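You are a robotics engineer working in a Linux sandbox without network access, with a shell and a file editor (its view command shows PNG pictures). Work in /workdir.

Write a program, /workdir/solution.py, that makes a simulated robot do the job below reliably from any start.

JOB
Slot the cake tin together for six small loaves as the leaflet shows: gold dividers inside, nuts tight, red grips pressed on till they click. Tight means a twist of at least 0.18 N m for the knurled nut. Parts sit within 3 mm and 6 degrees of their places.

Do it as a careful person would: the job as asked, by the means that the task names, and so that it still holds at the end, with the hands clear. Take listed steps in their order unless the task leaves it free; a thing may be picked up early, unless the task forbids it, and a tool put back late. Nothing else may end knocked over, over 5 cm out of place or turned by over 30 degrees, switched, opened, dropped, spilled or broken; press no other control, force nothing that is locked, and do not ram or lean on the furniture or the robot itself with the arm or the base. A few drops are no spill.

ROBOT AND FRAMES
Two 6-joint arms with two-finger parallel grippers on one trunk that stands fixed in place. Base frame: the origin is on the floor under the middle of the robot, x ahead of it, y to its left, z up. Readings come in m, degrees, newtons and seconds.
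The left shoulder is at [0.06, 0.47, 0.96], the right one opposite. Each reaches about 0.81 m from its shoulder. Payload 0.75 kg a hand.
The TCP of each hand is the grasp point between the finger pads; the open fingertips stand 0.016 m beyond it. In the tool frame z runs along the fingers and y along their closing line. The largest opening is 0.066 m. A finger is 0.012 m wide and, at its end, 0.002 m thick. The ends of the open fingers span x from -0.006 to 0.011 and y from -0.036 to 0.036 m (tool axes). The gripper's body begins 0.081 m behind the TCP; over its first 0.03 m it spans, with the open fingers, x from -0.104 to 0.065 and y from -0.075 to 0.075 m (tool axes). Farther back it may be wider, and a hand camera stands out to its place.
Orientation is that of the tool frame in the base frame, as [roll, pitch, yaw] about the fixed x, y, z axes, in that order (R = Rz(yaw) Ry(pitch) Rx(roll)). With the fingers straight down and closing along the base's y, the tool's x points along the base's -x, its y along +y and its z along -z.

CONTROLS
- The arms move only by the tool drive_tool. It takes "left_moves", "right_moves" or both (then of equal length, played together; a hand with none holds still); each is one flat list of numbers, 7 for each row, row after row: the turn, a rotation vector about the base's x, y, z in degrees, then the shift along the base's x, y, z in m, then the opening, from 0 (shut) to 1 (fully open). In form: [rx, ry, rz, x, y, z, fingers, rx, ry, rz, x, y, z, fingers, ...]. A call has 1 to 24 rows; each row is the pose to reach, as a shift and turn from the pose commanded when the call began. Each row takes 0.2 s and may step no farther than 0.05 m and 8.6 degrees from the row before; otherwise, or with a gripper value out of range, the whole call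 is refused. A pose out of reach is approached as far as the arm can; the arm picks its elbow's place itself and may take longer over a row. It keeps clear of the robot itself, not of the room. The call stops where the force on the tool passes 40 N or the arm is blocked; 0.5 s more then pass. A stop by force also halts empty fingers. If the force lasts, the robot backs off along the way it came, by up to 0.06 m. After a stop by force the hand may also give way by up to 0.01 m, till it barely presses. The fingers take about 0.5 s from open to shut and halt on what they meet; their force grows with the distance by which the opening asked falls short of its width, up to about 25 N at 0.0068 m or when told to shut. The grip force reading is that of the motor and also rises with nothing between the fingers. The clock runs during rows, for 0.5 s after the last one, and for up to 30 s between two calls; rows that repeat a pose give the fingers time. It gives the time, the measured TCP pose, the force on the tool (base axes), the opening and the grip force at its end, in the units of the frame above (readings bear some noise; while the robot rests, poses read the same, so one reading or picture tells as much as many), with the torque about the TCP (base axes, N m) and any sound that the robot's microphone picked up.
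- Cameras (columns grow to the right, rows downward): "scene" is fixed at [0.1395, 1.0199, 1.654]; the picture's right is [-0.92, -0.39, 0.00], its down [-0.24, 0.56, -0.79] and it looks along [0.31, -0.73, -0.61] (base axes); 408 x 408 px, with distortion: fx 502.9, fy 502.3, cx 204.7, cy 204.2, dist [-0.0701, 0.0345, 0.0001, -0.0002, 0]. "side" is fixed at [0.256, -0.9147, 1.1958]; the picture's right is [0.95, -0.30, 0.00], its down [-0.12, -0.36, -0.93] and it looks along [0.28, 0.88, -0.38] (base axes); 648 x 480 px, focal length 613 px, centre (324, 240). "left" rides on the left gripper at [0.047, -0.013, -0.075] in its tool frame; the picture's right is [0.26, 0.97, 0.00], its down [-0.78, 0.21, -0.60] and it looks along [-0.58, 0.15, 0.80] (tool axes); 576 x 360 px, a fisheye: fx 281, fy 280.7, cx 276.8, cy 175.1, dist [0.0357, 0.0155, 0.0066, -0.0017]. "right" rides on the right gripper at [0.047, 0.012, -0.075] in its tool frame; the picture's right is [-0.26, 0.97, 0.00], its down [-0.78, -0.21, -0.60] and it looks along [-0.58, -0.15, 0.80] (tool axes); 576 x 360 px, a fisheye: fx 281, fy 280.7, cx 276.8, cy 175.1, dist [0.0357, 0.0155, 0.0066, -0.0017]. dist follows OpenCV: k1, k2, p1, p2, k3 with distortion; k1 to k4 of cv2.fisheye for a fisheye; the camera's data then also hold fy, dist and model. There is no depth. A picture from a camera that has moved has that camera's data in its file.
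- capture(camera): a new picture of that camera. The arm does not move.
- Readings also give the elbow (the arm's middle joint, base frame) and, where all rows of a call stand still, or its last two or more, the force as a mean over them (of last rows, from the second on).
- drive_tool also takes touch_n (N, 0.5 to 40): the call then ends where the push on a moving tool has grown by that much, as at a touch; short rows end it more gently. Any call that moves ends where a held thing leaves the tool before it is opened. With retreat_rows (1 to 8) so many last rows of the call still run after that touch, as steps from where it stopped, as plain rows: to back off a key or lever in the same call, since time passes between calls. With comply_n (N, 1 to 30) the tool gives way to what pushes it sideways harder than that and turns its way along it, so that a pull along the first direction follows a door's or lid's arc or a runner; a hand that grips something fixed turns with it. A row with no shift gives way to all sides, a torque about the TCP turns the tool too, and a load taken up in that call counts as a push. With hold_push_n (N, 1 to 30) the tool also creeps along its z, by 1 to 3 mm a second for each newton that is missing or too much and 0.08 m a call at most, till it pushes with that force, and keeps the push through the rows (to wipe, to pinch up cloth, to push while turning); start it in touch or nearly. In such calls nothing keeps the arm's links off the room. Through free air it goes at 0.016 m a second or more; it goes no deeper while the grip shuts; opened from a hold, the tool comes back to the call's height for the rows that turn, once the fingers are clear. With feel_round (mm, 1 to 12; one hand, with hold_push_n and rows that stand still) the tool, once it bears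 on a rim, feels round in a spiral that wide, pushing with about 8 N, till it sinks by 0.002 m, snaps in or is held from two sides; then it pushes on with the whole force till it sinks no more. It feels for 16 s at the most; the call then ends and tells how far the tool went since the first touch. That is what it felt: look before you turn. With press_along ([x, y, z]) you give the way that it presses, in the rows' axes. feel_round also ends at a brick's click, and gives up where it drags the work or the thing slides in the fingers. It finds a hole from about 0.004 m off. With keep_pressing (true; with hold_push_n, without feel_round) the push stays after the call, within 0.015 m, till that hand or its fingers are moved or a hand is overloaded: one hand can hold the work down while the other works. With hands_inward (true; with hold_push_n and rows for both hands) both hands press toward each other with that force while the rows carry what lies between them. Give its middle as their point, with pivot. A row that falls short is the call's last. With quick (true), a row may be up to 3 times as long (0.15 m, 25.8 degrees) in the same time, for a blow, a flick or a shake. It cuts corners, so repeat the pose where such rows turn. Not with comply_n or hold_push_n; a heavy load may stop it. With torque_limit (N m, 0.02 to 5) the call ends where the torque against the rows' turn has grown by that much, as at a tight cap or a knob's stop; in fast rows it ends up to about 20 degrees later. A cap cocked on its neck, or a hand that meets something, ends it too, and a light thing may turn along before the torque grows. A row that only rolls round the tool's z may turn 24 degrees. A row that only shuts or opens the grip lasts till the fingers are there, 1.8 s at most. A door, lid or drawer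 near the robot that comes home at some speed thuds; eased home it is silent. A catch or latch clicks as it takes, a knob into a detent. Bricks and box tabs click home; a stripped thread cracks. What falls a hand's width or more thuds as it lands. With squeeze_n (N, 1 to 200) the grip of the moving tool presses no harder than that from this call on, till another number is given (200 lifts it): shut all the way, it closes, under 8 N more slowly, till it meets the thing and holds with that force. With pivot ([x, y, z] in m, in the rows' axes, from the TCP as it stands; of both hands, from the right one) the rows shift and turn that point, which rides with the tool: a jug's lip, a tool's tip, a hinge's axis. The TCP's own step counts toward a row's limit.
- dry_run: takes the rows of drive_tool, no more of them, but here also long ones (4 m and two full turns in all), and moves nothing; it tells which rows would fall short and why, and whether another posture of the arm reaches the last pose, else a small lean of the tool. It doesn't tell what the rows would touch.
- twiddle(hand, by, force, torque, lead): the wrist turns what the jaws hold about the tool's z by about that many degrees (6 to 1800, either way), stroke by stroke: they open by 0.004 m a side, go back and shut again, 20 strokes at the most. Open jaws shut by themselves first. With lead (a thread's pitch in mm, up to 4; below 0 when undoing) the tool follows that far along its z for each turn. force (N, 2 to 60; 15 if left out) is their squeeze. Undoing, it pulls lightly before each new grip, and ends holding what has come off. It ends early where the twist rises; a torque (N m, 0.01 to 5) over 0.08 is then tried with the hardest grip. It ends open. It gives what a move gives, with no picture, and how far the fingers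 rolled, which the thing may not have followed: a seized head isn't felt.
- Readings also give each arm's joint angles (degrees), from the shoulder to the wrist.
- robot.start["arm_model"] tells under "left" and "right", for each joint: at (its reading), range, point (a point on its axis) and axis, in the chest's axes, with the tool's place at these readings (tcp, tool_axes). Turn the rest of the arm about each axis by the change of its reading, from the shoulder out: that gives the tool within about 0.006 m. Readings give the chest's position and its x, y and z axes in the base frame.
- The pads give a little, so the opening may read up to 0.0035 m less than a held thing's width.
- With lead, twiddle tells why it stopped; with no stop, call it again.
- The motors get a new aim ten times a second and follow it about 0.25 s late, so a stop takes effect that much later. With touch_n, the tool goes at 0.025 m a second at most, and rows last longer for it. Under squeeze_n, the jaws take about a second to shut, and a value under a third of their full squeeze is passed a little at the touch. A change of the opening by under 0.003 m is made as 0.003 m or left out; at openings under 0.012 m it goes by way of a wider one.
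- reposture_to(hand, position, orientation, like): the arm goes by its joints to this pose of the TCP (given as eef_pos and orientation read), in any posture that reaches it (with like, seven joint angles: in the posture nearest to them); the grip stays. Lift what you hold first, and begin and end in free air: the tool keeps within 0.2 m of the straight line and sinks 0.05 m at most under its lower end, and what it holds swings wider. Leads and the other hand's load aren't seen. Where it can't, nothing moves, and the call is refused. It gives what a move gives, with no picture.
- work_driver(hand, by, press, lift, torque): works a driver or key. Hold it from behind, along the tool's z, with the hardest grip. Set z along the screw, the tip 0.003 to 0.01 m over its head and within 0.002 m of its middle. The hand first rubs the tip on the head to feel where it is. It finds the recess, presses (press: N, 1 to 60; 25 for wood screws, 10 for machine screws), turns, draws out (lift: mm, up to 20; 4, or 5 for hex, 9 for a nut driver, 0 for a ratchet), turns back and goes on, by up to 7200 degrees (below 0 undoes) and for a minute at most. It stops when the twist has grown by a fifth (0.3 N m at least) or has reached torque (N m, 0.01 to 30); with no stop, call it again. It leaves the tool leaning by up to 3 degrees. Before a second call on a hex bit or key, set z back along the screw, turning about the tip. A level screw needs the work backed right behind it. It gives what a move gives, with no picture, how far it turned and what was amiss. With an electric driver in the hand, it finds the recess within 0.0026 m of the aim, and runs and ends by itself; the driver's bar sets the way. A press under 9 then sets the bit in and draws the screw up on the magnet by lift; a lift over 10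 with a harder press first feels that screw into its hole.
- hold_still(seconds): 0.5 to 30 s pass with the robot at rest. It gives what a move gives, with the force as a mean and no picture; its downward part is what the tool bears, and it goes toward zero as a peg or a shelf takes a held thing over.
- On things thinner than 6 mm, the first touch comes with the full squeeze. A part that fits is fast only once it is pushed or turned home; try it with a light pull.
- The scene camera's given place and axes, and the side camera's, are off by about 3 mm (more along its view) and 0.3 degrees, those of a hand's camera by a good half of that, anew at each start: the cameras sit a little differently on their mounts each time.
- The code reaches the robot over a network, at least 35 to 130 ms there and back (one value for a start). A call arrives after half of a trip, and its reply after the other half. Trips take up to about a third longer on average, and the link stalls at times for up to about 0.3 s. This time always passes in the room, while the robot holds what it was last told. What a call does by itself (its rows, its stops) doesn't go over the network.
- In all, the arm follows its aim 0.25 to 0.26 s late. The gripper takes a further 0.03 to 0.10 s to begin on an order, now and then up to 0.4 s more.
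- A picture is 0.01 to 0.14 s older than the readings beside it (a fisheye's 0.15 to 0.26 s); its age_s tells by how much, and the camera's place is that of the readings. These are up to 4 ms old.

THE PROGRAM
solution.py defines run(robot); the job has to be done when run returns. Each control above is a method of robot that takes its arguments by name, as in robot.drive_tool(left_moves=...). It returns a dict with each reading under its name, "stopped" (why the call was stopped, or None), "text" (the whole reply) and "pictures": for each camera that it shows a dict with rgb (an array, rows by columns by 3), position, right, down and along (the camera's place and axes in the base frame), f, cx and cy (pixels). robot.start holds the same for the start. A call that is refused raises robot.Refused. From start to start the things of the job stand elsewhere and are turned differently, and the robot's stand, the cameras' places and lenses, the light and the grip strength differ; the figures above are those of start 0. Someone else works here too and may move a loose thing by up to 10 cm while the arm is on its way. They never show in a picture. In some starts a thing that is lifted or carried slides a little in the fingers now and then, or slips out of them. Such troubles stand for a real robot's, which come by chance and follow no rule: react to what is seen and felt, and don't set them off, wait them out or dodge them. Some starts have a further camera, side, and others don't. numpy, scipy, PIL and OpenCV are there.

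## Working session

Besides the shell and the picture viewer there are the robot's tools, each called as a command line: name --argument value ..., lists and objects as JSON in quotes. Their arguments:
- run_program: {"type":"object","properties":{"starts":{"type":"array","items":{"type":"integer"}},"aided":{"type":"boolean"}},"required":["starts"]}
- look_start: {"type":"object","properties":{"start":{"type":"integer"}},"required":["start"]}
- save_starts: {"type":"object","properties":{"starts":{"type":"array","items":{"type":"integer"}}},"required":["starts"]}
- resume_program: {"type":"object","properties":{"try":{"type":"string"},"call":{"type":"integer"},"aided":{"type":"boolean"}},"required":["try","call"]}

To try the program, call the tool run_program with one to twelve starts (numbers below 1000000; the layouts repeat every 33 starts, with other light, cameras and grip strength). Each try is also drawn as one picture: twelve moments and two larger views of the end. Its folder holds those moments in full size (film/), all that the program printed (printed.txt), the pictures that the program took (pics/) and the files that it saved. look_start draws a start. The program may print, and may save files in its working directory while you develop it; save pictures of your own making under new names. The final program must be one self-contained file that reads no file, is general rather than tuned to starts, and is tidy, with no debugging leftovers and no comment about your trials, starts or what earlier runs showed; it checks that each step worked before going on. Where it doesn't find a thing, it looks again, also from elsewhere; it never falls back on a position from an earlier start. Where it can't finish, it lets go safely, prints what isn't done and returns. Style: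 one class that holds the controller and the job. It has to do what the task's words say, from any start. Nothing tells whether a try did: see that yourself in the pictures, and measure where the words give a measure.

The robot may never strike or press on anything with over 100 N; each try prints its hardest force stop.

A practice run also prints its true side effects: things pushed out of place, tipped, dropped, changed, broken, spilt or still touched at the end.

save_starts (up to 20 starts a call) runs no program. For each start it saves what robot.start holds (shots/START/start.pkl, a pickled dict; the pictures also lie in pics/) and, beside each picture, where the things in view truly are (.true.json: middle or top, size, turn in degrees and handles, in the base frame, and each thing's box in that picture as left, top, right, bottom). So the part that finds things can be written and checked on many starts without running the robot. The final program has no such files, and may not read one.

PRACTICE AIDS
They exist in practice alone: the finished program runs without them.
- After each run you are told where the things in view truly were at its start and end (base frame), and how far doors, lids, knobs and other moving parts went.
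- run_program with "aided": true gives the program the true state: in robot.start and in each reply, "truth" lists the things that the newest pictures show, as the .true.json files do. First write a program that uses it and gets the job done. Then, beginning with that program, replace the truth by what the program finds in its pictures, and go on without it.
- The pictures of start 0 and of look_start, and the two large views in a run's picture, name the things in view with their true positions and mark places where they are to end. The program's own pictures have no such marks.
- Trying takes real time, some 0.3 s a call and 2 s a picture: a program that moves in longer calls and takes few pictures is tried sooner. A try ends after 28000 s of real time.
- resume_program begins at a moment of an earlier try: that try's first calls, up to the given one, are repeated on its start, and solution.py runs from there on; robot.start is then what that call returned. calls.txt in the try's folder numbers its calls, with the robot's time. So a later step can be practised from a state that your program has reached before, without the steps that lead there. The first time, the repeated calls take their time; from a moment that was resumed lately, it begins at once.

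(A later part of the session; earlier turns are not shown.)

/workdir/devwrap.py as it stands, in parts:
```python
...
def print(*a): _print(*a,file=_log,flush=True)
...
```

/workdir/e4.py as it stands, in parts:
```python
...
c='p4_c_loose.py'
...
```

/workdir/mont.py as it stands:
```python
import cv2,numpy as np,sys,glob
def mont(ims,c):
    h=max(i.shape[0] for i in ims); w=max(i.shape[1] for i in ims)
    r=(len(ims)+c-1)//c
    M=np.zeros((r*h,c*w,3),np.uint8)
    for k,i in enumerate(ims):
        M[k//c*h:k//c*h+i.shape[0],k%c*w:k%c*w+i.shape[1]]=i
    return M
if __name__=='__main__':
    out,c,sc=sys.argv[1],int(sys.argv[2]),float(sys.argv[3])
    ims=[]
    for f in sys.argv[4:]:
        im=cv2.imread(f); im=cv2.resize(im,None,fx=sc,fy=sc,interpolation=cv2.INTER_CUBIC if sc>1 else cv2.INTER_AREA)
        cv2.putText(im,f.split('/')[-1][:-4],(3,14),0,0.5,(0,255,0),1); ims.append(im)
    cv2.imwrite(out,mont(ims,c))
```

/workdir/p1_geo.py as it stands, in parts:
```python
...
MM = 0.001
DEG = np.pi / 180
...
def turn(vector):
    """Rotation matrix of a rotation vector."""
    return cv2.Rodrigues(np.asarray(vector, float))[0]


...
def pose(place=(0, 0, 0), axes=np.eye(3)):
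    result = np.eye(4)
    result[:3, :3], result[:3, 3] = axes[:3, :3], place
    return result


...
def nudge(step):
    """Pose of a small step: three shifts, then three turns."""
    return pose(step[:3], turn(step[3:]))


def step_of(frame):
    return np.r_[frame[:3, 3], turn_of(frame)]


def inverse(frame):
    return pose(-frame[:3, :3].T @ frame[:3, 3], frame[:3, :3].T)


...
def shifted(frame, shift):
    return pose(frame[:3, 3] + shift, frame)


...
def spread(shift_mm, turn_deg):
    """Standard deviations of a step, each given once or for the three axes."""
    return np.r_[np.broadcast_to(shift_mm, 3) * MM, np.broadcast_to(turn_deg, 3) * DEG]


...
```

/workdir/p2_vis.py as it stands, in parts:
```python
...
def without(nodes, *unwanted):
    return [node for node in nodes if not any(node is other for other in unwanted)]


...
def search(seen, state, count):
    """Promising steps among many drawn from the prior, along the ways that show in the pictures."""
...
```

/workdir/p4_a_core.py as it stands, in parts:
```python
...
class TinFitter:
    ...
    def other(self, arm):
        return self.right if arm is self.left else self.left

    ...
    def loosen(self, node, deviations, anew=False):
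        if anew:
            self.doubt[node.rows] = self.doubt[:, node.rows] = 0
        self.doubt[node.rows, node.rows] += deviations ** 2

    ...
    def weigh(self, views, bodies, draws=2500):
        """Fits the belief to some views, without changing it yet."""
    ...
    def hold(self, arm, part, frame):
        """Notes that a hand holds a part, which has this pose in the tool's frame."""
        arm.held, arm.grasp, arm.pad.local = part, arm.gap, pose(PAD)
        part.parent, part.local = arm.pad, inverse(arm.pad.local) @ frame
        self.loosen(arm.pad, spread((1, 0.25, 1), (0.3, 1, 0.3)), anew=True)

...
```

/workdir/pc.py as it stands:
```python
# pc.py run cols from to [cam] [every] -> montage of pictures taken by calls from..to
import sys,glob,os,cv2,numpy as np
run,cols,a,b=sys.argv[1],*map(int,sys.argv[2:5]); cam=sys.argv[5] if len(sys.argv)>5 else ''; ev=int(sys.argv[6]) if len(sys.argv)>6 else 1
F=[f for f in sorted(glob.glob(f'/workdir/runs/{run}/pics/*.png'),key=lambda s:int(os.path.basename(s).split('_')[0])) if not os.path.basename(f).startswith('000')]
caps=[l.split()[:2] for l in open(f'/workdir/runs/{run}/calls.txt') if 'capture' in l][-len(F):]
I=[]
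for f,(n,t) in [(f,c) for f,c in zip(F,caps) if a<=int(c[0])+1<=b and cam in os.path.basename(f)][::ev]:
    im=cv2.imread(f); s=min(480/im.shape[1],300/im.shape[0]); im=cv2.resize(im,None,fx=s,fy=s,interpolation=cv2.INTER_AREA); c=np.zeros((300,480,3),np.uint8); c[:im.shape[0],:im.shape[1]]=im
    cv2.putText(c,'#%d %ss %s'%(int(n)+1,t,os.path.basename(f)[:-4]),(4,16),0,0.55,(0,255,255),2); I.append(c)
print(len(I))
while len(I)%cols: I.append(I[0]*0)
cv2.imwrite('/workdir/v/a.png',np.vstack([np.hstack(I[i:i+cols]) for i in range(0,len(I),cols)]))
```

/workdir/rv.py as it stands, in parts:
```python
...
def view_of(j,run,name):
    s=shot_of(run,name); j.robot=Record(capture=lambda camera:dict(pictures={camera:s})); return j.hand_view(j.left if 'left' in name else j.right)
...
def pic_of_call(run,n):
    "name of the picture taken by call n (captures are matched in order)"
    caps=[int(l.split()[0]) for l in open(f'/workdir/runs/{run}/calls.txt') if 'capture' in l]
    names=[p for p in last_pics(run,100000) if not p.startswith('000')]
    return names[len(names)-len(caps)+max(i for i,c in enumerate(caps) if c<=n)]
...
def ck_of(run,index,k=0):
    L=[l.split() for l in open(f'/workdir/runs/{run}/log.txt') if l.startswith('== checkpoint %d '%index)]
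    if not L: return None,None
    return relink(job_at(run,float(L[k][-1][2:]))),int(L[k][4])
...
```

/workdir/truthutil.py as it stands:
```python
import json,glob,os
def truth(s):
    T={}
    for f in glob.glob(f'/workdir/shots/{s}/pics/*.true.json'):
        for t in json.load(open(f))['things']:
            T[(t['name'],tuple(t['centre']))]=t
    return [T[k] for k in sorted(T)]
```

View /workdir/v/a.png

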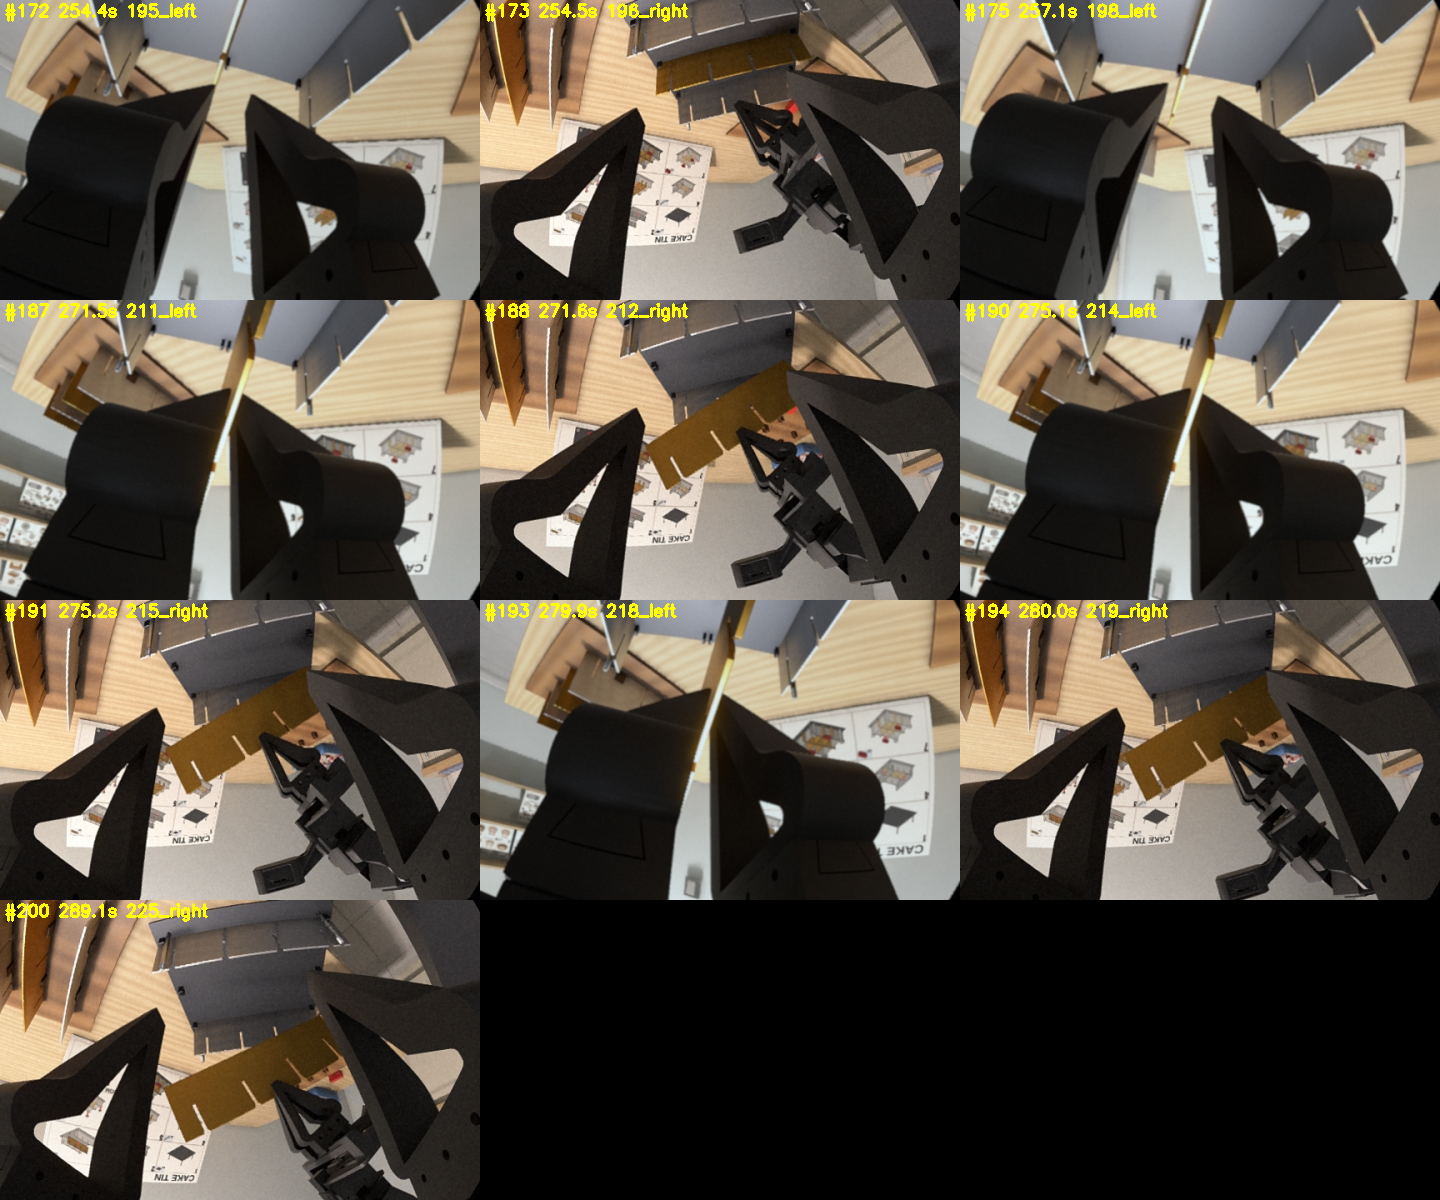

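```bash
cd /workdir && python pc.py 080_start103 3 201 262; sed -n 1,381p p2_vis.py | sed -n '150,381p'
```

```text
13
                lines.append(line(start, end, np.zeros(3), **options))
    return lines


def hidden(eye, points, solids, slack=1.2 * MM):
    """Which points are hidden from the eye by the boxes of the solids, given as (pose, boxes)."""
    result = np.zeros(len(points), bool)
    reach = 1 - slack / length(points - eye)[:, None]
    for frame, boxes in solids:
        if len(boxes) and len(points):
            start = (eye - frame[:3, 3]) @ frame[:3, :3]
            way = (points - eye) @ frame[:3, :3]
            times = (boxes - start) / np.where(np.abs(way) < 1e-9, 1e-9, way)[:, None, None]
            enter, leave = times.min(2).max(2), times.max(2).min(2)
            result |= ((enter < leave) & (enter < reach) & (leave > 0)).any(1)
    return result


def outline(shape, eye):
    """The edges of a shape as seen from the eye: pairs of points, tangents, outward ways, trust, warmth."""
    lines = shape.lines
    point, tangent, half, normal, strip = (lines[:, i:i + 3] for i in (0, 3, 6, 9, 14))
    sight = eye - point
    near = half * np.sign(np.sum(half * sight, 1))[:, None]
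    both = np.sum(normal * sight, 1) > 0
    first, second = point + near + strip, point + np.where(both[:, None], -near, near) - strip
    parts = [np.c_[first, second, tangent, normal, lines[:, 12:14]]]
    for x, y, bottom, top, radius, trust in shape.rods:
        side = radius * unit(np.cross(Z, eye - (x, y, 0)))
        axis = line((x, y, bottom), (x, y, top), np.zeros(3), trust=trust)
        parts.append(np.c_[axis[:, :3] + side, axis[:, :3] - side, axis[:, 3:6], axis[:, 9:14]])
    return np.vstack(parts)


# ------------------------------------------------------------ edge fitting

def edge_samples(view, bodies, solids):
    """The visible edge points of the bodies in a view."""
    camera = world(view.node)
    rows = []
    for index, body in enumerate(bodies):
        frame = world(body)
        edges = outline(body.shape, apply(inverse(frame), camera[:3, 3]))
        rows.append(np.c_[apply(frame, edges[:, :3]), apply(frame, edges[:, 3:6]), edges[:, 6:9] @ frame[:3, :3].T,
                          edges[:, 9:12] @ frame[:3, :3].T, edges[:, 12:], np.full(len(edges), index)])
    rows = np.vstack(rows)
    back = inverse(camera)

    def pixels(points):
        return project(view.shot, apply(back, points))

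    # Edges that lie well apart in the picture are measured one by one.
    apart = length(pixels(rows[:, :3]) - pixels(rows[:, 3:6])) > 5 * view.blur
    far = rows[apart]
    far[:, :3] = far[:, 3:6]
    rows[apart, 3:6] = rows[apart, :3]
    rows = np.vstack([rows, far])
    rows = rows[in_picture(view.shot, pixels(rows[:, :3])) & in_picture(view.shot, pixels(rows[:, 3:6]))]
    first, second = hidden(camera[:3, 3], np.vstack([rows[:, :3], rows[:, 3:6]]), solids + view.solids).reshape(2, -1)
    rows[second, 3:6] = rows[second, :3]
    rows[first, :3] = rows[first, 3:6]
    rows = rows[~(first & second)]
    point = (rows[:, :3] + rows[:, 3:6]) / 2
    at = pixels(point)
    slope = np.stack([pixels(point + 1e-5 * axis) - at for axis in np.eye(3)], -1) / 1e-5
    run = np.einsum("nij,nj->ni", slope, rows[:, 6:9])
    normal = unit(run)[:, ::-1] * (1, -1)
    pull = np.einsum("ni,nij->nj", normal, slope)
    # Points that crowd together in the picture tell no more than one of them.
    trust = rows[:, 12] * np.minimum(1, length(run) * 4 * MM / (3 * view.blur))
    return Record(point=point, at=at, normal=normal, pull=pull, trust=trust, body=rows[:, 14].astype(int),
                  width=np.abs(np.sum(pull * (rows[:, :3] - rows[:, 3:6]), 1)),
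                  warmth=rows[:, 13] * np.sign(np.sum(pull * rows[:, 9:12], 1)))


def edge_profiles(view, samples, shifts):
    """How much the picture looks like each sample's edge at each shift along its normal (0 to 1), and how sharply."""
    normal, width = samples.normal[:, None], samples.width[:, None]
    along = normal[..., ::-1] * (1, -1)
    centre = samples.at[:, None] + normal * shifts[:, None]
    across, beside = [], []
    for side in (-0.5, 0.5):
        spots = centre + side * width[..., None] * normal
        dx, dy = (sum(pick_up(slope, spots + k * view.blur * along) for k in (-1, 0, 1)) / 3 for slope in view.slopes)
        across.append(dx * normal[..., :1] + dy * normal[..., 1:])
        beside.append(dx * along[..., :1] + dy * along[..., 1:])
    overlap = np.exp(-(width / (2 * view.blur)) ** 2)

    def energy(pair):
        return (np.sum((pair[0] + pair[1]) ** 2, -1) / (2 + 2 * overlap)
                + np.sum((pair[0] - pair[1]) ** 2, -1) / (2.15 - 2 * overlap))

    sharp = energy(across)
    faint = (0.035 / view.blur * pick_up(view.level, centre, 255)) ** 2
    score = sharp / (sharp + faint + 6 * energy(beside))
    warmer = samples.warmth[:, None] * (across[0] + across[1])[..., 1]
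    score *= np.where(warmer < 0, 0.3, 1)
    return score, sharp, pick_up(view.free, centre) > 0.99


def measure(views, bodies, solids, free, scale, reach):
    """Edge profiles of all views, with the way in which each moves with the free nodes."""
    shifts = np.arange(-reach, reach + 0.1, 0.5 if reach < 12 else 1.0)
    parts = []
    for index, view in enumerate(views):
        samples = edge_samples(view, bodies, solids)
        if not len(samples.at):
            continue
        blocks = []
        for node in free:
            frame = world(node)
            sign = np.array([hangs_on(body, node) for body in bodies], float) - hangs_on(view.node, node)
            pull = samples.pull @ frame[:3, :3] * sign[samples.body][:, None]
            blocks += [pull, np.cross(apply(inverse(frame), samples.point), pull)]
        parts.append((np.hstack(blocks) @ scale, *edge_profiles(view, samples, shifts), samples.trust, samples.body,
                      np.full(len(samples.at), index), samples.at, samples.normal))
    if not parts:
        return None
    moves, score, sharp, free_spot, trust, body, view, at, normal = map(np.concatenate, zip(*parts))
    left, middle, right = sharp[:, :-2], sharp[:, 1:-1], sharp[:, 2:]
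    peak = np.pad((middle >= left) & (middle > right), ((0, 0), (1, 1))) & free_spot
    fine = np.pad(0.5 * (left - right) / np.minimum(left - 2 * middle + right, -1e-9), ((0, 0), (1, 1)))
    # A peak counts for less beside a much stronger one.
    rival = maximum_filter1d(sharp, 2 * int(2.5 / (shifts[1] - shifts[0])) + 1, axis=1)
    strength = np.where(peak, score * np.sqrt(sharp / (rival + 1e-9)), 0)
    best = np.argsort(-strength, 1)[:, :4 + int(reach) // 3]
    where = np.take_along_axis(shifts + np.clip(fine, -1, 1) * (shifts[1] - shifts[0]), best, 1)
    return Record(moves=moves, shifts=shifts, strength=strength, open=free_spot, trust=trust, body=body, view=view,
                  at=at, normal=normal, where=where, how=np.take_along_axis(strength, best, 1))


def match(seen, step, tolerance):
    """For each sample the best edge near where the step puts it: its offset from there and its quality."""
    offset = seen.where - (seen.moves @ step)[:, None]
    quality = seen.how * np.exp(-0.5 * (offset / tolerance) ** 2)
    best = quality.argmax(1)[:, None]
    return np.take_along_axis(offset, best, 1)[:, 0], np.take_along_axis(quality, best, 1)[:, 0]


def settle(seen, state, step, tolerances):
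    """Robust least squares on the measured profiles. Returns the step, its merit and its information."""
    for tolerance in tolerances:
        offset, quality = match(seen, step, tolerance)
        weighted = seen.moves.T * (seen.trust * quality / max(tolerance, EDGE_NOISE) ** 2)
        information = weighted @ seen.moves + np.eye(len(state))
        step = step + np.linalg.solve(information, weighted @ offset - state - step)
    merit = seen.trust @ match(seen, step, 1.0)[1] - 0.8 * np.sum((state + step) ** 2)
    return step, merit, information


def search(seen, state, count):
    """Promising steps among many drawn from the prior, along the ways that show in the pictures."""
    sizes, ways = np.linalg.eigh(seen.moves.T @ seen.moves / len(seen.moves))
    ways = ways[:, sizes >= min(0.2, sizes[-1])].T
    draws = np.random.default_rng(0).standard_normal((count, len(ways))) * np.linspace(0.3, 1.4, count)[:, None]
    draws = draws @ ways - state
    size = seen.shifts[1] - seen.shifts[0]
    span = max(3, len(seen.shifts) // 12) | 1
    table = uniform_filter1d(maximum_filter1d(seen.strength, span, axis=1), span, axis=1)
    table = np.where(seen.open, table - table.mean(1, keepdims=True), 0) * seen.trust[:, None]
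    table = np.pad(table, ((0, 0), (1, 1))).astype(np.float32)
    rows = np.arange(0, len(table), 1 + len(table) // 500)
    moved = (draws @ seen.moves[rows].T).astype(np.float32)
    index = np.clip((moved - seen.shifts[0]) / size + 1.5, 0, table.shape[1] - 1).astype(np.int32)
    merit = table[rows, index].sum(1) - 0.3 * np.sum((draws + state) ** 2, 1)
    found = []
    while len(found) < 10 and merit.max() > -np.inf:
        best = merit.argmax()
        found.append(draws[best])
        merit[np.sqrt(np.mean((moved - moved[best]) ** 2, 1)) < span * size * 0.5] = -np.inf
    return found, span * size


EDGE_NOISE = 1.0


def fit(views, bodies, nodes, scale, others=(), draws=2500, rounds=2):
    """Moves the nodes till the bodies' edges lie on those in the pictures; `others` only hide.

    `scale` holds the nodes' standard deviations in their own frames, or a square root of their covariance.
    Returns the share of edges found for each body, the move in units of `scale` and its information.
    """
    if np.ndim(scale) == 1:
        scale = np.diag(scale)[:, scale > 0]
    starts = [node.local.copy() for node in nodes]

    def look(state, reach):
        for node, start, step in zip(nodes, starts, (scale @ state).reshape(-1, 6)):
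            node.local = start @ nudge(step)
        return measure(views, bodies, solids_of([*bodies, *others]), nodes, scale, reach)

    state = np.zeros(scale.shape[1])
    seen = look(state, 5)
    if seen is not None and draws:
        reach = np.clip(3 * np.percentile(length(seen.moves), 75), 5, 45) // 1
        seen = look(state, reach) if reach > 5 else seen
        steps, width = search(seen, state, draws)
        tried = [settle(seen, state, step, np.geomspace(max(width, 2.0), 1.0, 6)) for step in [0 * state] + steps]
        tried.sort(key=lambda result: -result[1])
        rivals = [tried[0][0]]
        for step, merit, _ in tried[1:]:
            fresh = all(np.sqrt(np.mean((seen.moves @ (step - other)) ** 2)) > 1 for other in rivals)
            if fresh and merit > 0.75 * tried[0][1] and len(rivals) < 3:
                rivals.append(step)
    else:
        rivals = [state]
    results = []
    for state in rivals:
        for tolerances in [(2.5, 2, 1.5, 1.2, 1)] * (rounds - 1) + [(1.2, 1, 0.8, 0.8)]:
            seen = look(state, 5)
            if seen is None:
                break
            step, merit, information = settle(seen, state, 0 * state, tolerances)
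            state = state + step
        else:
            results.append((merit, state, step, information, seen))
    if not results:
        look(0 * state, 1)
        return Record(merit=0.0, count=np.zeros(len(bodies)), share=np.zeros(len(bodies)), total=0.0, strain=0.0,
                      by_view=np.zeros(len(views)), state=0 * state, information=np.eye(len(state)), seen=None)
    merit, state, step, information, seen = max(results, key=lambda result: result[0])
    for node, start, change in zip(nodes, starts, (scale @ state).reshape(-1, 6)):
        node.local = start @ nudge(change)
    offset, quality = match(seen, step, 1.0)
    expected = seen.trust * seen.open[:, len(seen.shifts) // 2]
    count = np.bincount(seen.body, expected, len(bodies))
    found = np.bincount(seen.body, expected * quality, len(bodies))
    seen.offset, seen.quality = offset, quality
    by_view = np.bincount(seen.view, expected * quality, len(views)) / (np.bincount(seen.view, expected, len(views)) + 1e-6)
    return Record(merit=merit, count=count, share=found / (count + 1e-6), total=found.sum() / (count.sum() + 1e-6),
                  by_view=by_view, strain=length(state), state=state, information=information, seen=seen)
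```

View /workdir/v/a.png

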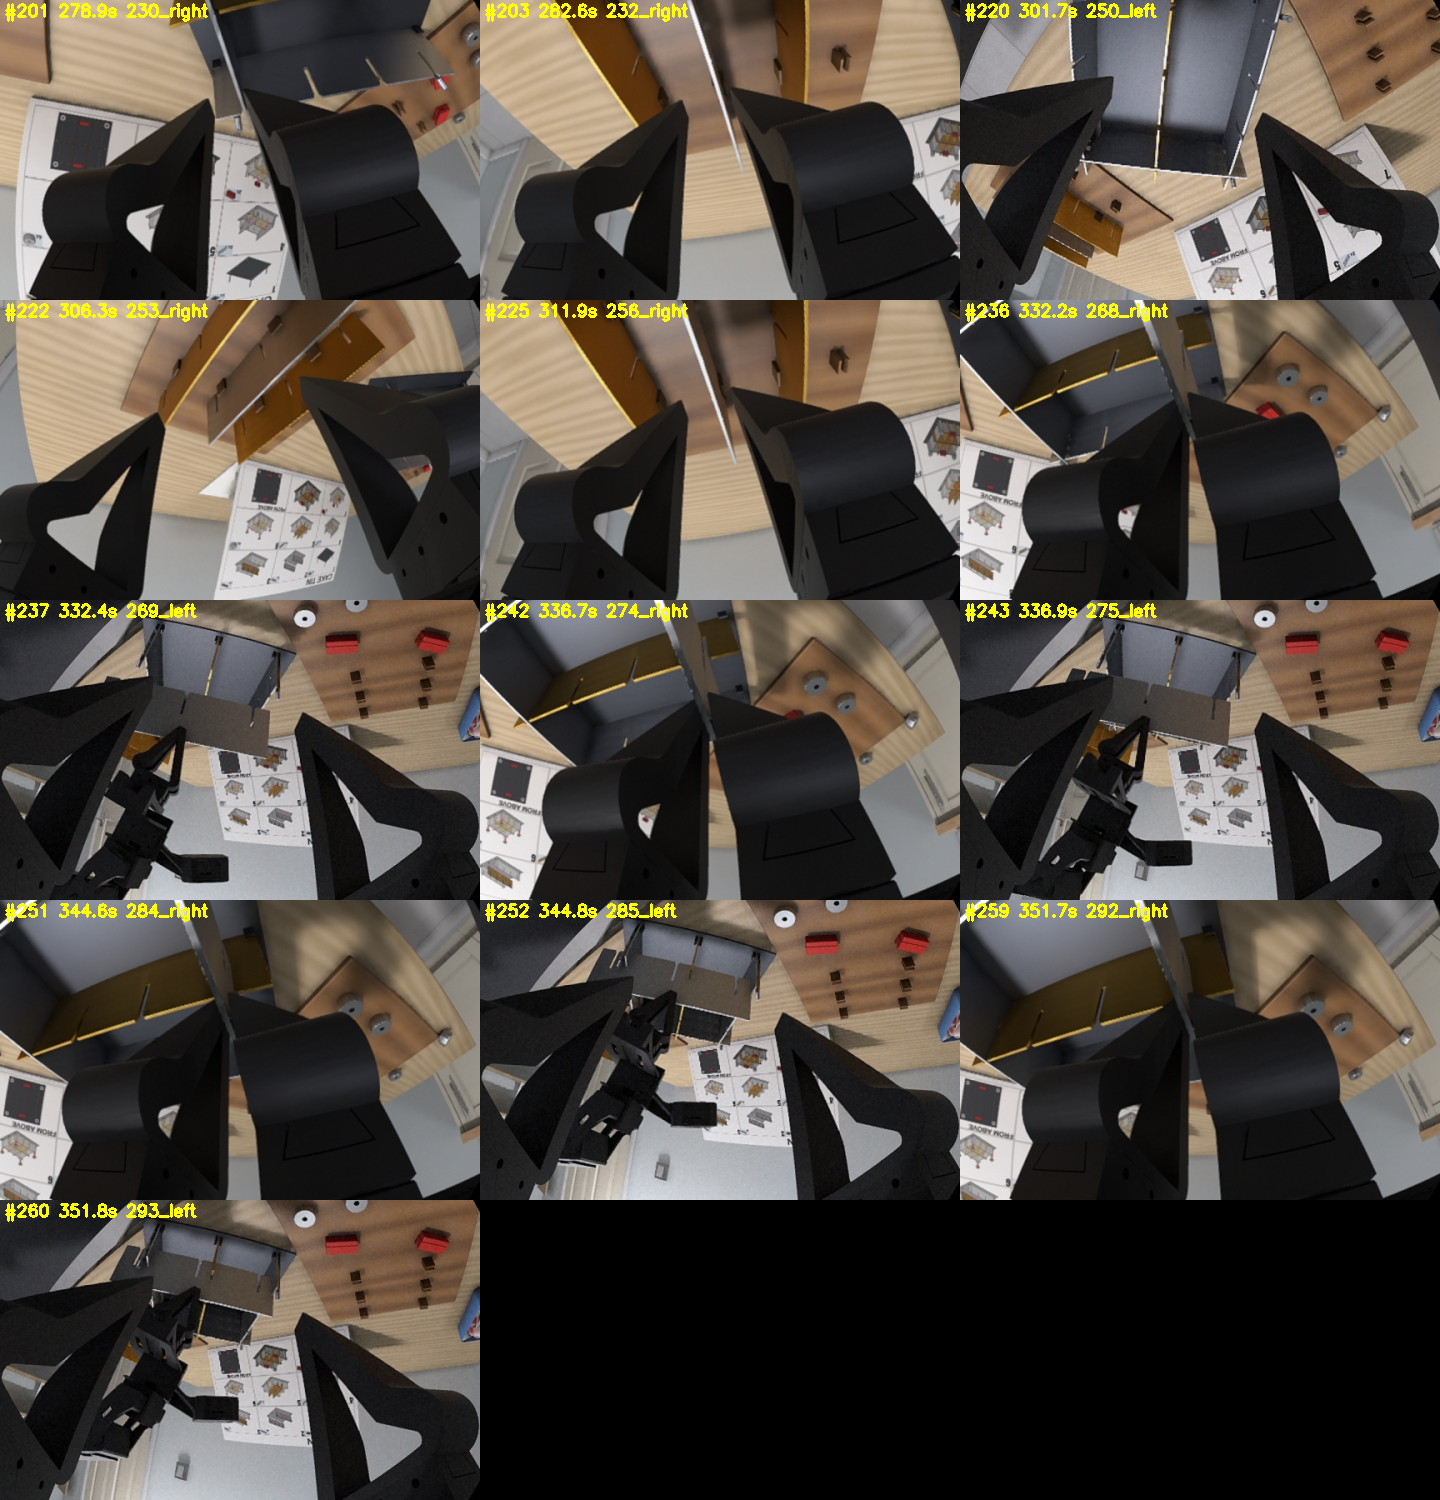

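```bash
cd /workdir && cat rv.py; python - <<'EOF'
import re,glob,numpy as np
R=[]
for f in sorted(glob.glob('runs/0[4-8]*/log.txt')):
    for l in open(f):
        m=re.search(r'left (\S+) in \d+ calls seat err (\S+) \[([^]]*)\] t(\d+)',l)
        if m:
            s=np.array(m[3].split(),float); lat=abs(s[1]-np.radians(s[3])*9)+abs(np.radians(s[5]))*108
            R.append((float(m[2]),lat,s,int(m[4]),f[5:-8],l.rstrip().endswith('[]')))
print(len(R))
for r in sorted(R,key=lambda r:-r[0])[:16]: print('%.1f lat %.1f'%r[:2],*r[2:])
L=[r for r in R if not r[5]]
print(np.percentile([r[1] for r in L],[50,90,99]),np.percentile([abs(r[2][0]) for r in L],[50,90,99]))
EOF
grep -h "seat err" runs/080_start108/log.txt | cut -c1-120; grep -h "offset\|grid" runs/080_start108/log.txt | cut -c1-200
```

```text
import pickle,sys,glob,json,os
exec(''.join(open(f).read() for f in sorted(glob.glob('/workdir/p[1-4]_*.py'))))
from mont import mont
from truthutil import truth
_d=open('/workdir/dev.py').read(); exec(_d[_d.index('def draw'):])
np.set_printoptions(precision=4,suppress=True,linewidth=200)
def job_of(run,k=-1):
    fs=sorted(glob.glob(f'/workdir/runs/{run}/ck_*.pkl'),key=lambda f:float(f.split('ck_')[1][:-4]))
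    index,state,n=pickle.load(open(fs[k],'rb')); j=TinFitter.__new__(TinFitter); j.__dict__.update(state); return j
def shot_of(run,name):
    s=json.load(open(f'/workdir/runs/{run}/pics/{name}.json')); s['rgb']=cv2.imread(f'/workdir/runs/{run}/pics/{name}.png')[...,::-1].copy(); return s
def view_of(j,run,name):
    s=shot_of(run,name); j.robot=Record(capture=lambda camera:dict(pictures={camera:s})); return j.hand_view(j.left if 'left' in name else j.right)
def last_pics(run,n=2): return sorted((os.path.basename(f)[:-4] for f in glob.glob(f'/workdir/runs/{run}/pics/*.png')),key=lambda s:int(s.split('_')[0]))[-n:]
def pic_of_call(run,n):
    "name of the picture taken by call n (captures are matched in order)"
    caps=[int(l.split()[0]) for l in open(f'/workdir/runs/{run}/calls.txt') if 'capture' in l]
    names=[p for p in last_pics(run,100000) if not p.startswith('000')]
    return names[len(names)-len(caps)+max(i for i,c in enumerate(caps) if c<=n)]
def job_at(run,clock):
    fs=sorted(glob.glob(f'/workdir/runs/{run}/ck_*.pkl'),key=lambda f:float(f.split('ck_')[1][:-4]))
    return job_of(run,max(i for i,f in enumerate(fs) if float(f.split('ck_')[1][:-4])<=clock+1))
def relink(j):
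    for a in j.arms: a.unreached=getattr(a,"unreached",[])
    for n in j.bodies+j.loose: n.shape=next(k for k in (PLATE,LONG_WALL,CROSS_WALL,SMALL_STAND,LARGE_STAND,NUT,TAKEN_NUT,GRIP) if k.lines.shape==n.shape.lines.shape and k.boxes.shape==n.shape.boxes.shape)
    return j
def ck_of(run,index,k=0):
    L=[l.split() for l in open(f'/workdir/runs/{run}/log.txt') if l.startswith('== checkpoint %d '%index)]
    if not L: return None,None
    return relink(job_at(run,float(L[k][-1][2:]))),int(L[k][4])
def pics_before(run,call,n=2):
    caps=[int(l.split()[0]) for l in open(f'/workdir/runs/{run}/calls.txt') if 'capture' in l]
    return [pic_of_call(run,c) for c in caps if c<call][-n:]
433
6.7 lat 5.2 [ 1.  -3.4  1.5  3.3  0.2  0.7] 0 065_start56 False
4.6 lat 0.4 [-0.6 -0.4  0.2 -3.8 -0.2 -0.1] 6 043_start3 False
4.4 lat 0.9 [-0.2 -0.   1.1 -3.3 -0.  -0.2] 6 043_start1 False
4.4 lat 0.5 [ 0.3  0.1 -2.3  3.6 -0.   0. ] 6 045_start35 False
4.4 lat 0.5 [ 4.4  0.1 -0.4  0.1 -0.2 -0.2] 0 051_start64 False
4.2 lat 0.5 [-0.  -0.3  1.1 -3.6  0.2  0.1] 6 045_start49 False
4.0 lat 0.9 [ 3.9 -0.9  0.1  0.  -0.   0. ] 0 062_start55 False
3.7 lat 0.9 [-3.5 -0.3  0.  -5.4 -0.1 -0.2] 6 051_start37 False
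3.6 lat 0.7 [-3.5 -0.3 -0.2 -5.  -0.1 -0.1] 5 051_start50 False
3.6 lat 2.7 [-0.8  3.3  1.7  5.3 -0.1  0.1] 0 080_start109 False
3.4 lat 2.7 [-0.1 -1.  -0.5  4.7 -0.4 -0.5] 6 080_start111 False
3.2 lat 2.6 [-0.3 -1.3 -0.3  4.8 -0.4 -0.3] 6 080_start107 False
3.1 lat 0.9 [-2.9 -0.7 -0.4 -0.   0.2  0.1] 0 065_start59 False
3.0 lat 1.3 [ 2.6 -0.9 -0.5 -0.   0.1  0.2] 0 051_start49 False
3.0 lat 2.4 [-0.9 -0.6 -0.4  5.2 -0.5 -0.5] 6 062_start64 False
2.9 lat 0.0 [ 2.9  0.1 -1.6  0.7 -0.1  0. ] 2 045_start61 False
[0.54634954 1.19579648 2.66712386] [0.6  1.65 3.68]
 212s #138 lowered left 0.0 in 23 calls seat err 2.3 [-1.8  0.2 -1.6 -2.   0.2  0.4] t0 [-2.]
 259s #175 lowered left 0.9 in 22 calls seat err 0.5 [-0.4  0.1 -0.8 -0.3 -0.3 -0. ] t0 [-0.3  5.2]
 305s #212 lowered left 0.3 in 21 calls seat err 2.0 [-1.8 -0.4 -0.5  0.3 -0.2  0.1] t0 [0.  0.3 5.5]
 374s #273 lowered left -0.8 in 43 calls seat err 0.0 [ 0.9 -0.1 -0.7 -0.3 -0.1 -0.1] t0 []
 422s #317 lowered left -0.9 in 26 calls seat err 0.0 [-0.6 -0.9 -0.9  0.  -0.  -0. ] t0 []
 469s #360 lowered left -0.7 in 27 calls seat err 0.0 [ 0.7 -0.9 -0.2  0.  -0.  -0.1] t0 []
 516s #401 lowered left -0.1 in 22 calls seat err 0.0 [ 0.6 -0.8 -0.5  0.1 -0.1 -0. ] t0 []
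 518s #405  offset -1.0 grid [-1.4 -0.4  0.2] max 1.9
 529s #415  offset -1.9 grid [-2.3 -0.1  0.2] max 3.1
 531s #418  offset -1.8 grid [-2.  -0.4  0.2] max 3.1
 533s #421  offset -1.7 grid [-1.9 -0.7  0.2] max 3.2
 535s #424  offset -1.7 grid [-1.9 -0.7  0.2] max 3.2
 537s #427  offset -1.6 grid [-1.7 -0.8  0.2] max 3.2
 539s #430  offset -1.6 grid [-1.7 -0.8  0.2] max 3.2
 541s #433  offset -1.5 grid [-1.6 -0.9  0.2] max 3.2
 545s #438  offset -1.7 grid [-1.4 -1.1  0.2] max 3.1
 556s #450  offset -2.3 grid [-2.2 -1.2  0.2] max 3.6
 559s #453  offset -2.0 grid [-2.1 -1.2  0.2] max 3.1
 561s #456  offset -1.2 grid [-1.3 -1.2  0.2] max 3.1
 563s #459  offset -1.0 grid [-1.1 -1.1  0.2] max 3.0
 565s #462  offset -1.0 grid [-1.9 -0.5  0.2] max 3.6
 567s #465  offset -1.0 grid [-1.9 -0.5  0.2] max 3.5
 569s #468  offset -0.9 grid [-1.7 -0.5  0.2] max 3.5
 573s #473  offset -1.4 grid [-1.6 -0.4  0.2] max 3.5
 780s #614 nut True ['-', '-', '-', '45@821'] [-3.   1.2 -0. ] y0.5 t0 grid [-1.3 -0.1  0.2] max 2.4
 782s #617  offset -1.4 grid [-1.3 -0.1  0.2] max 2.5
1033s #781 nut True ['-', '123@821', '-', '48@821'] [-3.2  0.1 -0. ] y0.3 t0 grid [-1.9 -0.3  0.2] max 2.9
1189s #876 nut True ['327@821', '123@821', '-', '48@821'] [-2.8  0.3 -0. ] y0.5 t0 grid [-1.1 -0.8  0.2] max 2.7
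1412s #1011 nut True ['320@821', '123@821', '103@821', '43@821'] [-3.4  1.5 -0. ] y0.4 t0 grid [-1.9 -0.7  0.2] max 3.2
1465s #1053 grip grid [-1.1  0.   0.2] max 2.0
1565s #1120 grip grid [-0.9  0.   0.2] max 2.2
```

```bash
cd /workdir && cat > x7.py <<'EOF'
exec(open('rv.py').read())
import re,time
def table(j,wall,view,alongs,swings,draws=600):
    start, doubt, choices = wall.local, j.doubt.copy(), []
    j.loosen(wall, spread((5, 0, 3), (0, 3, 0)))
    for along, swing in product(alongs, swings):
        wall.local = pose(0, turn(swing * DEG * Y)) @ start @ pose(along * MM * X)
        r = j.weigh([view], [wall], draws)
        choices.append((r.total, r.count.sum(), r.merit, wall.local @ nudge((r.gain @ r.state)[wall.rows])))
    j.doubt, wall.local = doubt, start
    return choices
def cases(run):
    L=[tuple(map(int,m)) for m in re.findall(r'#(\d+) lowered left \S+ in (\d+) calls',open(f'runs/{run}/log.txt').read())]
    caps=[int(l.split()[0]) for l in open(f'runs/{run}/calls.txt') if 'capture' in l]
    if len(L)!=7: return
    for k,(end,n) in enumerate(L):
        j,_=ck_of(run,[3,3,4,5,5,6,6][k])
        if j is None: return
        order=[w for s in (j.small,j.large) for g in (False,True) for w in s.walls[::-1] if w.gold==g]
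        wall=order[k]; j.bodies=without(j.bodies,*order[k+1:])
        arm=j.left if k<3 else j.right
        a=min(c for c in caps if c>=end-n-5)
        names=[pic_of_call(run,a),pic_of_call(run,a+1)]
        if arm.side not in names[0] or j.other(arm).side not in names[1]: continue
        views=[view_of(j,run,x) for x in names]
        j.hold(arm,wall,inverse(arm.hand.local)@shifted(j.plate.local@wall.seat,0.098*Z)); j.loosen(wall,spread(0,0),True)
        yield k,j,wall,views
if __name__=='__main__':
  for run in sys.argv[1:]:
    for k,j,wall,views in cases('080_start'+run):
        t=time.time(); C=table(j,wall,views[1],range(-36,37,12),range(-24,25,8))
        D=[step_of(inverse(wall.local)@c[3])/spread(1,1) for c in C]
        near=[i for i,d in enumerate(D) if abs(d[0])<8 and abs(d[2])<9 and abs(d[4])<4]
        far=[i for i in range(len(C)) if i not in near]
        f=lambda I:(lambda i:'%.2f n%d m%.0f %s'%(*C[i][:3],D[i][[0,2,4]].round()))(max(I,key=lambda i:C[i][0]*C[i][1]/(C[i][1]+20))) if I else '-'
        print(run,k,'near',f(near),'| far',f(far),'%.1fs'%(time.time()-t))
EOF
(python x7.py 100 104 108 > o1.txt 2>&1 & python x7.py 116 123 128 > o2.txt 2>&1; wait); cat o1.txt o2.txt
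```

```text
100 0 near 0.83 n68 m51 [ 4.  0. -1.] | far 0.64 n59 m33 [30.  2. -1.] 6.8s
100 1 near 0.87 n63 m49 [-1. -0.  1.] | far 0.67 n55 m31 [23.  0. -1.] 6.8s
100 2 near 0.91 n68 m56 [ 2. -1. -1.] | far 0.72 n55 m40 [24. -1. -0.] 7.2s
100 3 near 0.87 n63 m47 [ 1. -0. -1.] | far 0.76 n56 m34 [25.  1. -1.] 7.1s
100 4 near 0.91 n61 m48 [-1.  1.  1.] | far 0.73 n57 m32 [25. -0.  1.] 6.9s
100 5 near 0.87 n62 m46 [-1.  1.  1.] | far 0.76 n57 m33 [26. -0.  2.] 7.5s
100 6 near 0.84 n64 m51 [ 4.  1. -1.] | far 0.72 n56 m35 [30.  2. -2.] 7.7s
104 0 near 0.82 n60 m50 [ 1.  1. -0.] | far 0.57 n54 m31 [24.  1. -0.] 6.8s
104 1 near 0.87 n63 m48 [ 3. -0. -1.] | far 0.64 n56 m24 [31.  1. -2.] 7.0s
104 2 near 0.88 n62 m48 [1. 1. 0.] | far 0.66 n53 m34 [30.  0. -0.] 7.0s
104 3 near 0.92 n61 m48 [ 1. -2.  1.] | far 0.75 n57 m43 [25. -1. -0.] 7.0s
104 4 near 0.87 n61 m48 [ 1.  2. -1.] | far 0.71 n56 m29 [25.  0.  1.] 6.5s
104 5 near 0.89 n62 m50 [ 1.  1. -1.] | far 0.73 n56 m32 [26. -2.  1.] 7.0s
104 6 near 0.89 n62 m50 [ 0.  1. -1.] | far 0.74 n56 m32 [25. -1.  1.] 7.4s
108 0 near 0.86 n63 m46 [1. 3. 0.] | far 0.70 n58 m39 [28.  3.  0.] 6.8s
108 1 near 0.82 n72 m47 [1. 1. 0.] | far 0.66 n65 m32 [25. -0.  1.] 6.6s
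108 2 near 0.76 n65 m34 [3. 1. 0.] | far 0.72 n65 m38 [ 8.  1. -2.] 7.2s
108 3 near 0.85 n63 m48 [-0. -0.  0.] | far 0.74 n56 m36 [21. -1.  1.] 7.1s
108 4 near 0.88 n62 m48 [ 0. -1.  0.] | far 0.72 n57 m32 [21. -1.  1.] 6.9s
108 5 near 0.85 n63 m47 [ 1.  2. -1.] | far 0.73 n57 m36 [23.  3. -1.] 7.0s
108 6 near 0.81 n64 m48 [ 4.  2. -2.] | far 0.72 n56 m30 [27.  0.  1.] 6.4s
116 0 near 0.73 n68 m44 [ 5.  3. -1.] | far 0.65 n67 m34 [ 9.  3. -2.] 6.7s
116 1 near 0.79 n64 m44 [ 1. -1.  0.] | far 0.60 n57 m28 [26.  0. -2.] 6.6s
116 2 near 0.83 n65 m46 [-0.  0.  1.] | far 0.64 n58 m31 [27. -0.  1.] 6.8s
116 3 near 0.87 n62 m48 [ 3.  1. -1.] | far 0.76 n54 m34 [25.  2. -1.] 7.0s
116 4 near 0.84 n64 m44 [ 1. -0.  1.] | far 0.77 n55 m32 [27. -1.  1.] 7.0s
116 5 near 0.88 n64 m49 [ 2.  1. -1.] | far 0.77 n55 m35 [29.  2. -2.] 7.2s
116 6 near 0.86 n64 m47 [-1. -2.  0.] | far 0.75 n52 m32 [25. -3.  1.] 7.1s
123 0 near 0.79 n72 m48 [-1. -1. -1.] | far 0.60 n72 m36 [23.  0. -1.] 6.6s
123 1 near 0.80 n65 m45 [-1. -1.  1.] | far 0.62 n58 m28 [28. -0. -1.] 6.3s
123 2 near 0.87 n66 m57 [-0.  0. -0.] | far 0.62 n61 m38 [23. -0. -0.] 6.8s
123 3 near 0.84 n63 m48 [ 2. -2.  1.] | far 0.73 n56 m34 [25. -3.  1.] 7.0s
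123 4 near 0.85 n61 m47 [-0. -0.  0.] | far 0.70 n56 m37 [28.  0. -1.] 6.9s
123 5 near 0.82 n61 m49 [ 3. -3. -0.] | far 0.71 n53 m29 [30. -0. -2.] 7.5s
123 6 near 0.83 n61 m44 [ 0. -1.  0.] | far 0.71 n56 m32 [30.  0. -1.] 7.4s
128 0 near 0.83 n62 m45 [ 2.  1. -1.] | far 0.62 n55 m35 [24.  0.  0.] 6.3s
128 1 near 0.84 n65 m49 [ 0.  1. -0.] | far 0.64 n58 m29 [23.  0.  0.] 6.8s
128 2 near 0.88 n64 m50 [-0. -0.  0.] | far 0.66 n57 m31 [24. -1.  1.] 7.1s
128 3 near 0.89 n62 m55 [ 1. -0. -0.] | far 0.76 n56 m34 [23. -2.  1.] 6.9s
128 4 near 0.90 n62 m52 [-1.  0.  0.] | far 0.74 n54 m41 [26.  0. -0.] 6.7s
128 5 near 0.90 n61 m49 [-0.  2.  0.] | far 0.75 n56 m42 [27.  2. -0.] 7.8s
128 6 near 0.84 n62 m43 [ 1. -1.  1.] | far 0.71 n55 m32 [31.  1. -2.] 7.6s
```

```bash
cd /workdir && cat > x8.py <<'EOF'
__name__='x'; exec(open('x7.py').read())
def show(j,wall,view,swings,tag):
    C=table(j,wall,view,range(-36,37,12),swings); C.sort(key=lambda c:-c[0]*c[1]/(c[1]+20)); out=[]
    for c in C:
        d=(step_of(inverse(wall.local)@c[3])/spread(1,1))[[0,2,4]]
        if all(np.abs(d-o[1]).max()>5 for o in out): out.append((c,d))
    print(tag,' | '.join('%.2f n%d %s'%(c[0],c[1],d.round()) for c,d in out[:3]))
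for run,idx,ks in (('080_start103',4,(2,3,4)),('080_start111',3,(1,2,3))):
    caps=[int(l.split()[0]) for l in open(f'runs/{run}/calls.txt') if 'capture' in l]
    for k in ks:
        j,n=ck_of(run,idx,k); arm=next(a for a in j.arms if a.held); a=min(c for c in caps if c>n)
        views=[view_of(j,run,pic_of_call(run,c)) for c in (a,a+1)]
        show(j,arm.held,views[1],range(-24,25,8),'%s #%d'%(run,a))
for run,call in (('080_start103',221),):
    j,n=ck_of(run,4,1); wall=[w for w in j.large.walls if w.parent is j.large and not w.gold][0]
    print(step_of(inverse(wall.home)@wall.local)/spread(1,1))
    show(j,wall,view_of(j,run,pic_of_call(run,call)),(0,),'stand')
EOF
python x8.py; grep -h -B3 -A2 "shows wall" runs/0[4-8]*/log.txt | grep "shows" | cut -c1-100
```

```text
080_start103 #370 0.83 n57 [-25.   1.   1.] | 0.58 n62 [-3.  1.  1.] | 0.56 n58 [35.  0.  1.]
080_start103 #497 0.86 n71 [-26.   0.   1.] | 0.70 n60 [-0. -0.  1.] | 0.68 n56 [11. -0.  1.]
080_start103 #617 0.82 n68 [-28.   1.   1.] | 0.76 n58 [-3.  0.  1.] | 0.72 n54 [35. -0.  1.]
080_start111 #203 0.87 n75 [19.  2. -9.] | 0.86 n75 [ 26.   5. -17.] | 0.86 n75 [  7.  -1. -16.]
080_start111 #220 0.86 n73 [ 17.   3. -18.] | 0.59 n78 [ 41.  11. -18.] | 0.60 n69 [ -5.  -3. -18.]
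080_start111 #254 0.90 n50 [-0.  1.  1.] | 0.63 n40 [-26.   1.   0.] | 0.61 n41 [-21.  -2.  -1.]
[-0.3174  0.0653  0.2277  0.2069 -0.2113  0.0324]
stand 0.88 n74 [-22.  -0.  -0.] | 0.69 n80 [-0.  0.  0.] | 0.54 n87 [20.  0. -0.]
 461s #323  shows wall True [ 1.7 -0.3  1.6] y0.3 t0
 424s #343  shows wall True [ 2.1  1.1 -0.2] y-0.5 t0
 519s #392  shows wall True [ 5.  -0.6  0.2] y-0.4 t0
 283s #189  shows wall True [ 0.9  2.2 -0.1] y0.1 t3
 401s #285  shows wall True [1.2 0.2 0.1] y0.3 t0
 232s #149  shows wall True [ 2.9 -1.3 -0.7] y-0.4 t6
 268s #176  shows wall True [ 2.9 -0.5  1.1] y-0.5 t0
 566s #444  shows wall True [ 1.  -2.6  1.1] y0.1 t0
 183s #110  shows wall True [ 5.5 -1.4 -0.3] y-0.2 t0
 306s #221  shows wall True [25.2 -0.2  0.2] y0.3 t0
 553s #402  shows wall True [ 1.2 -0.1 -0. ] y0.1 t0
```

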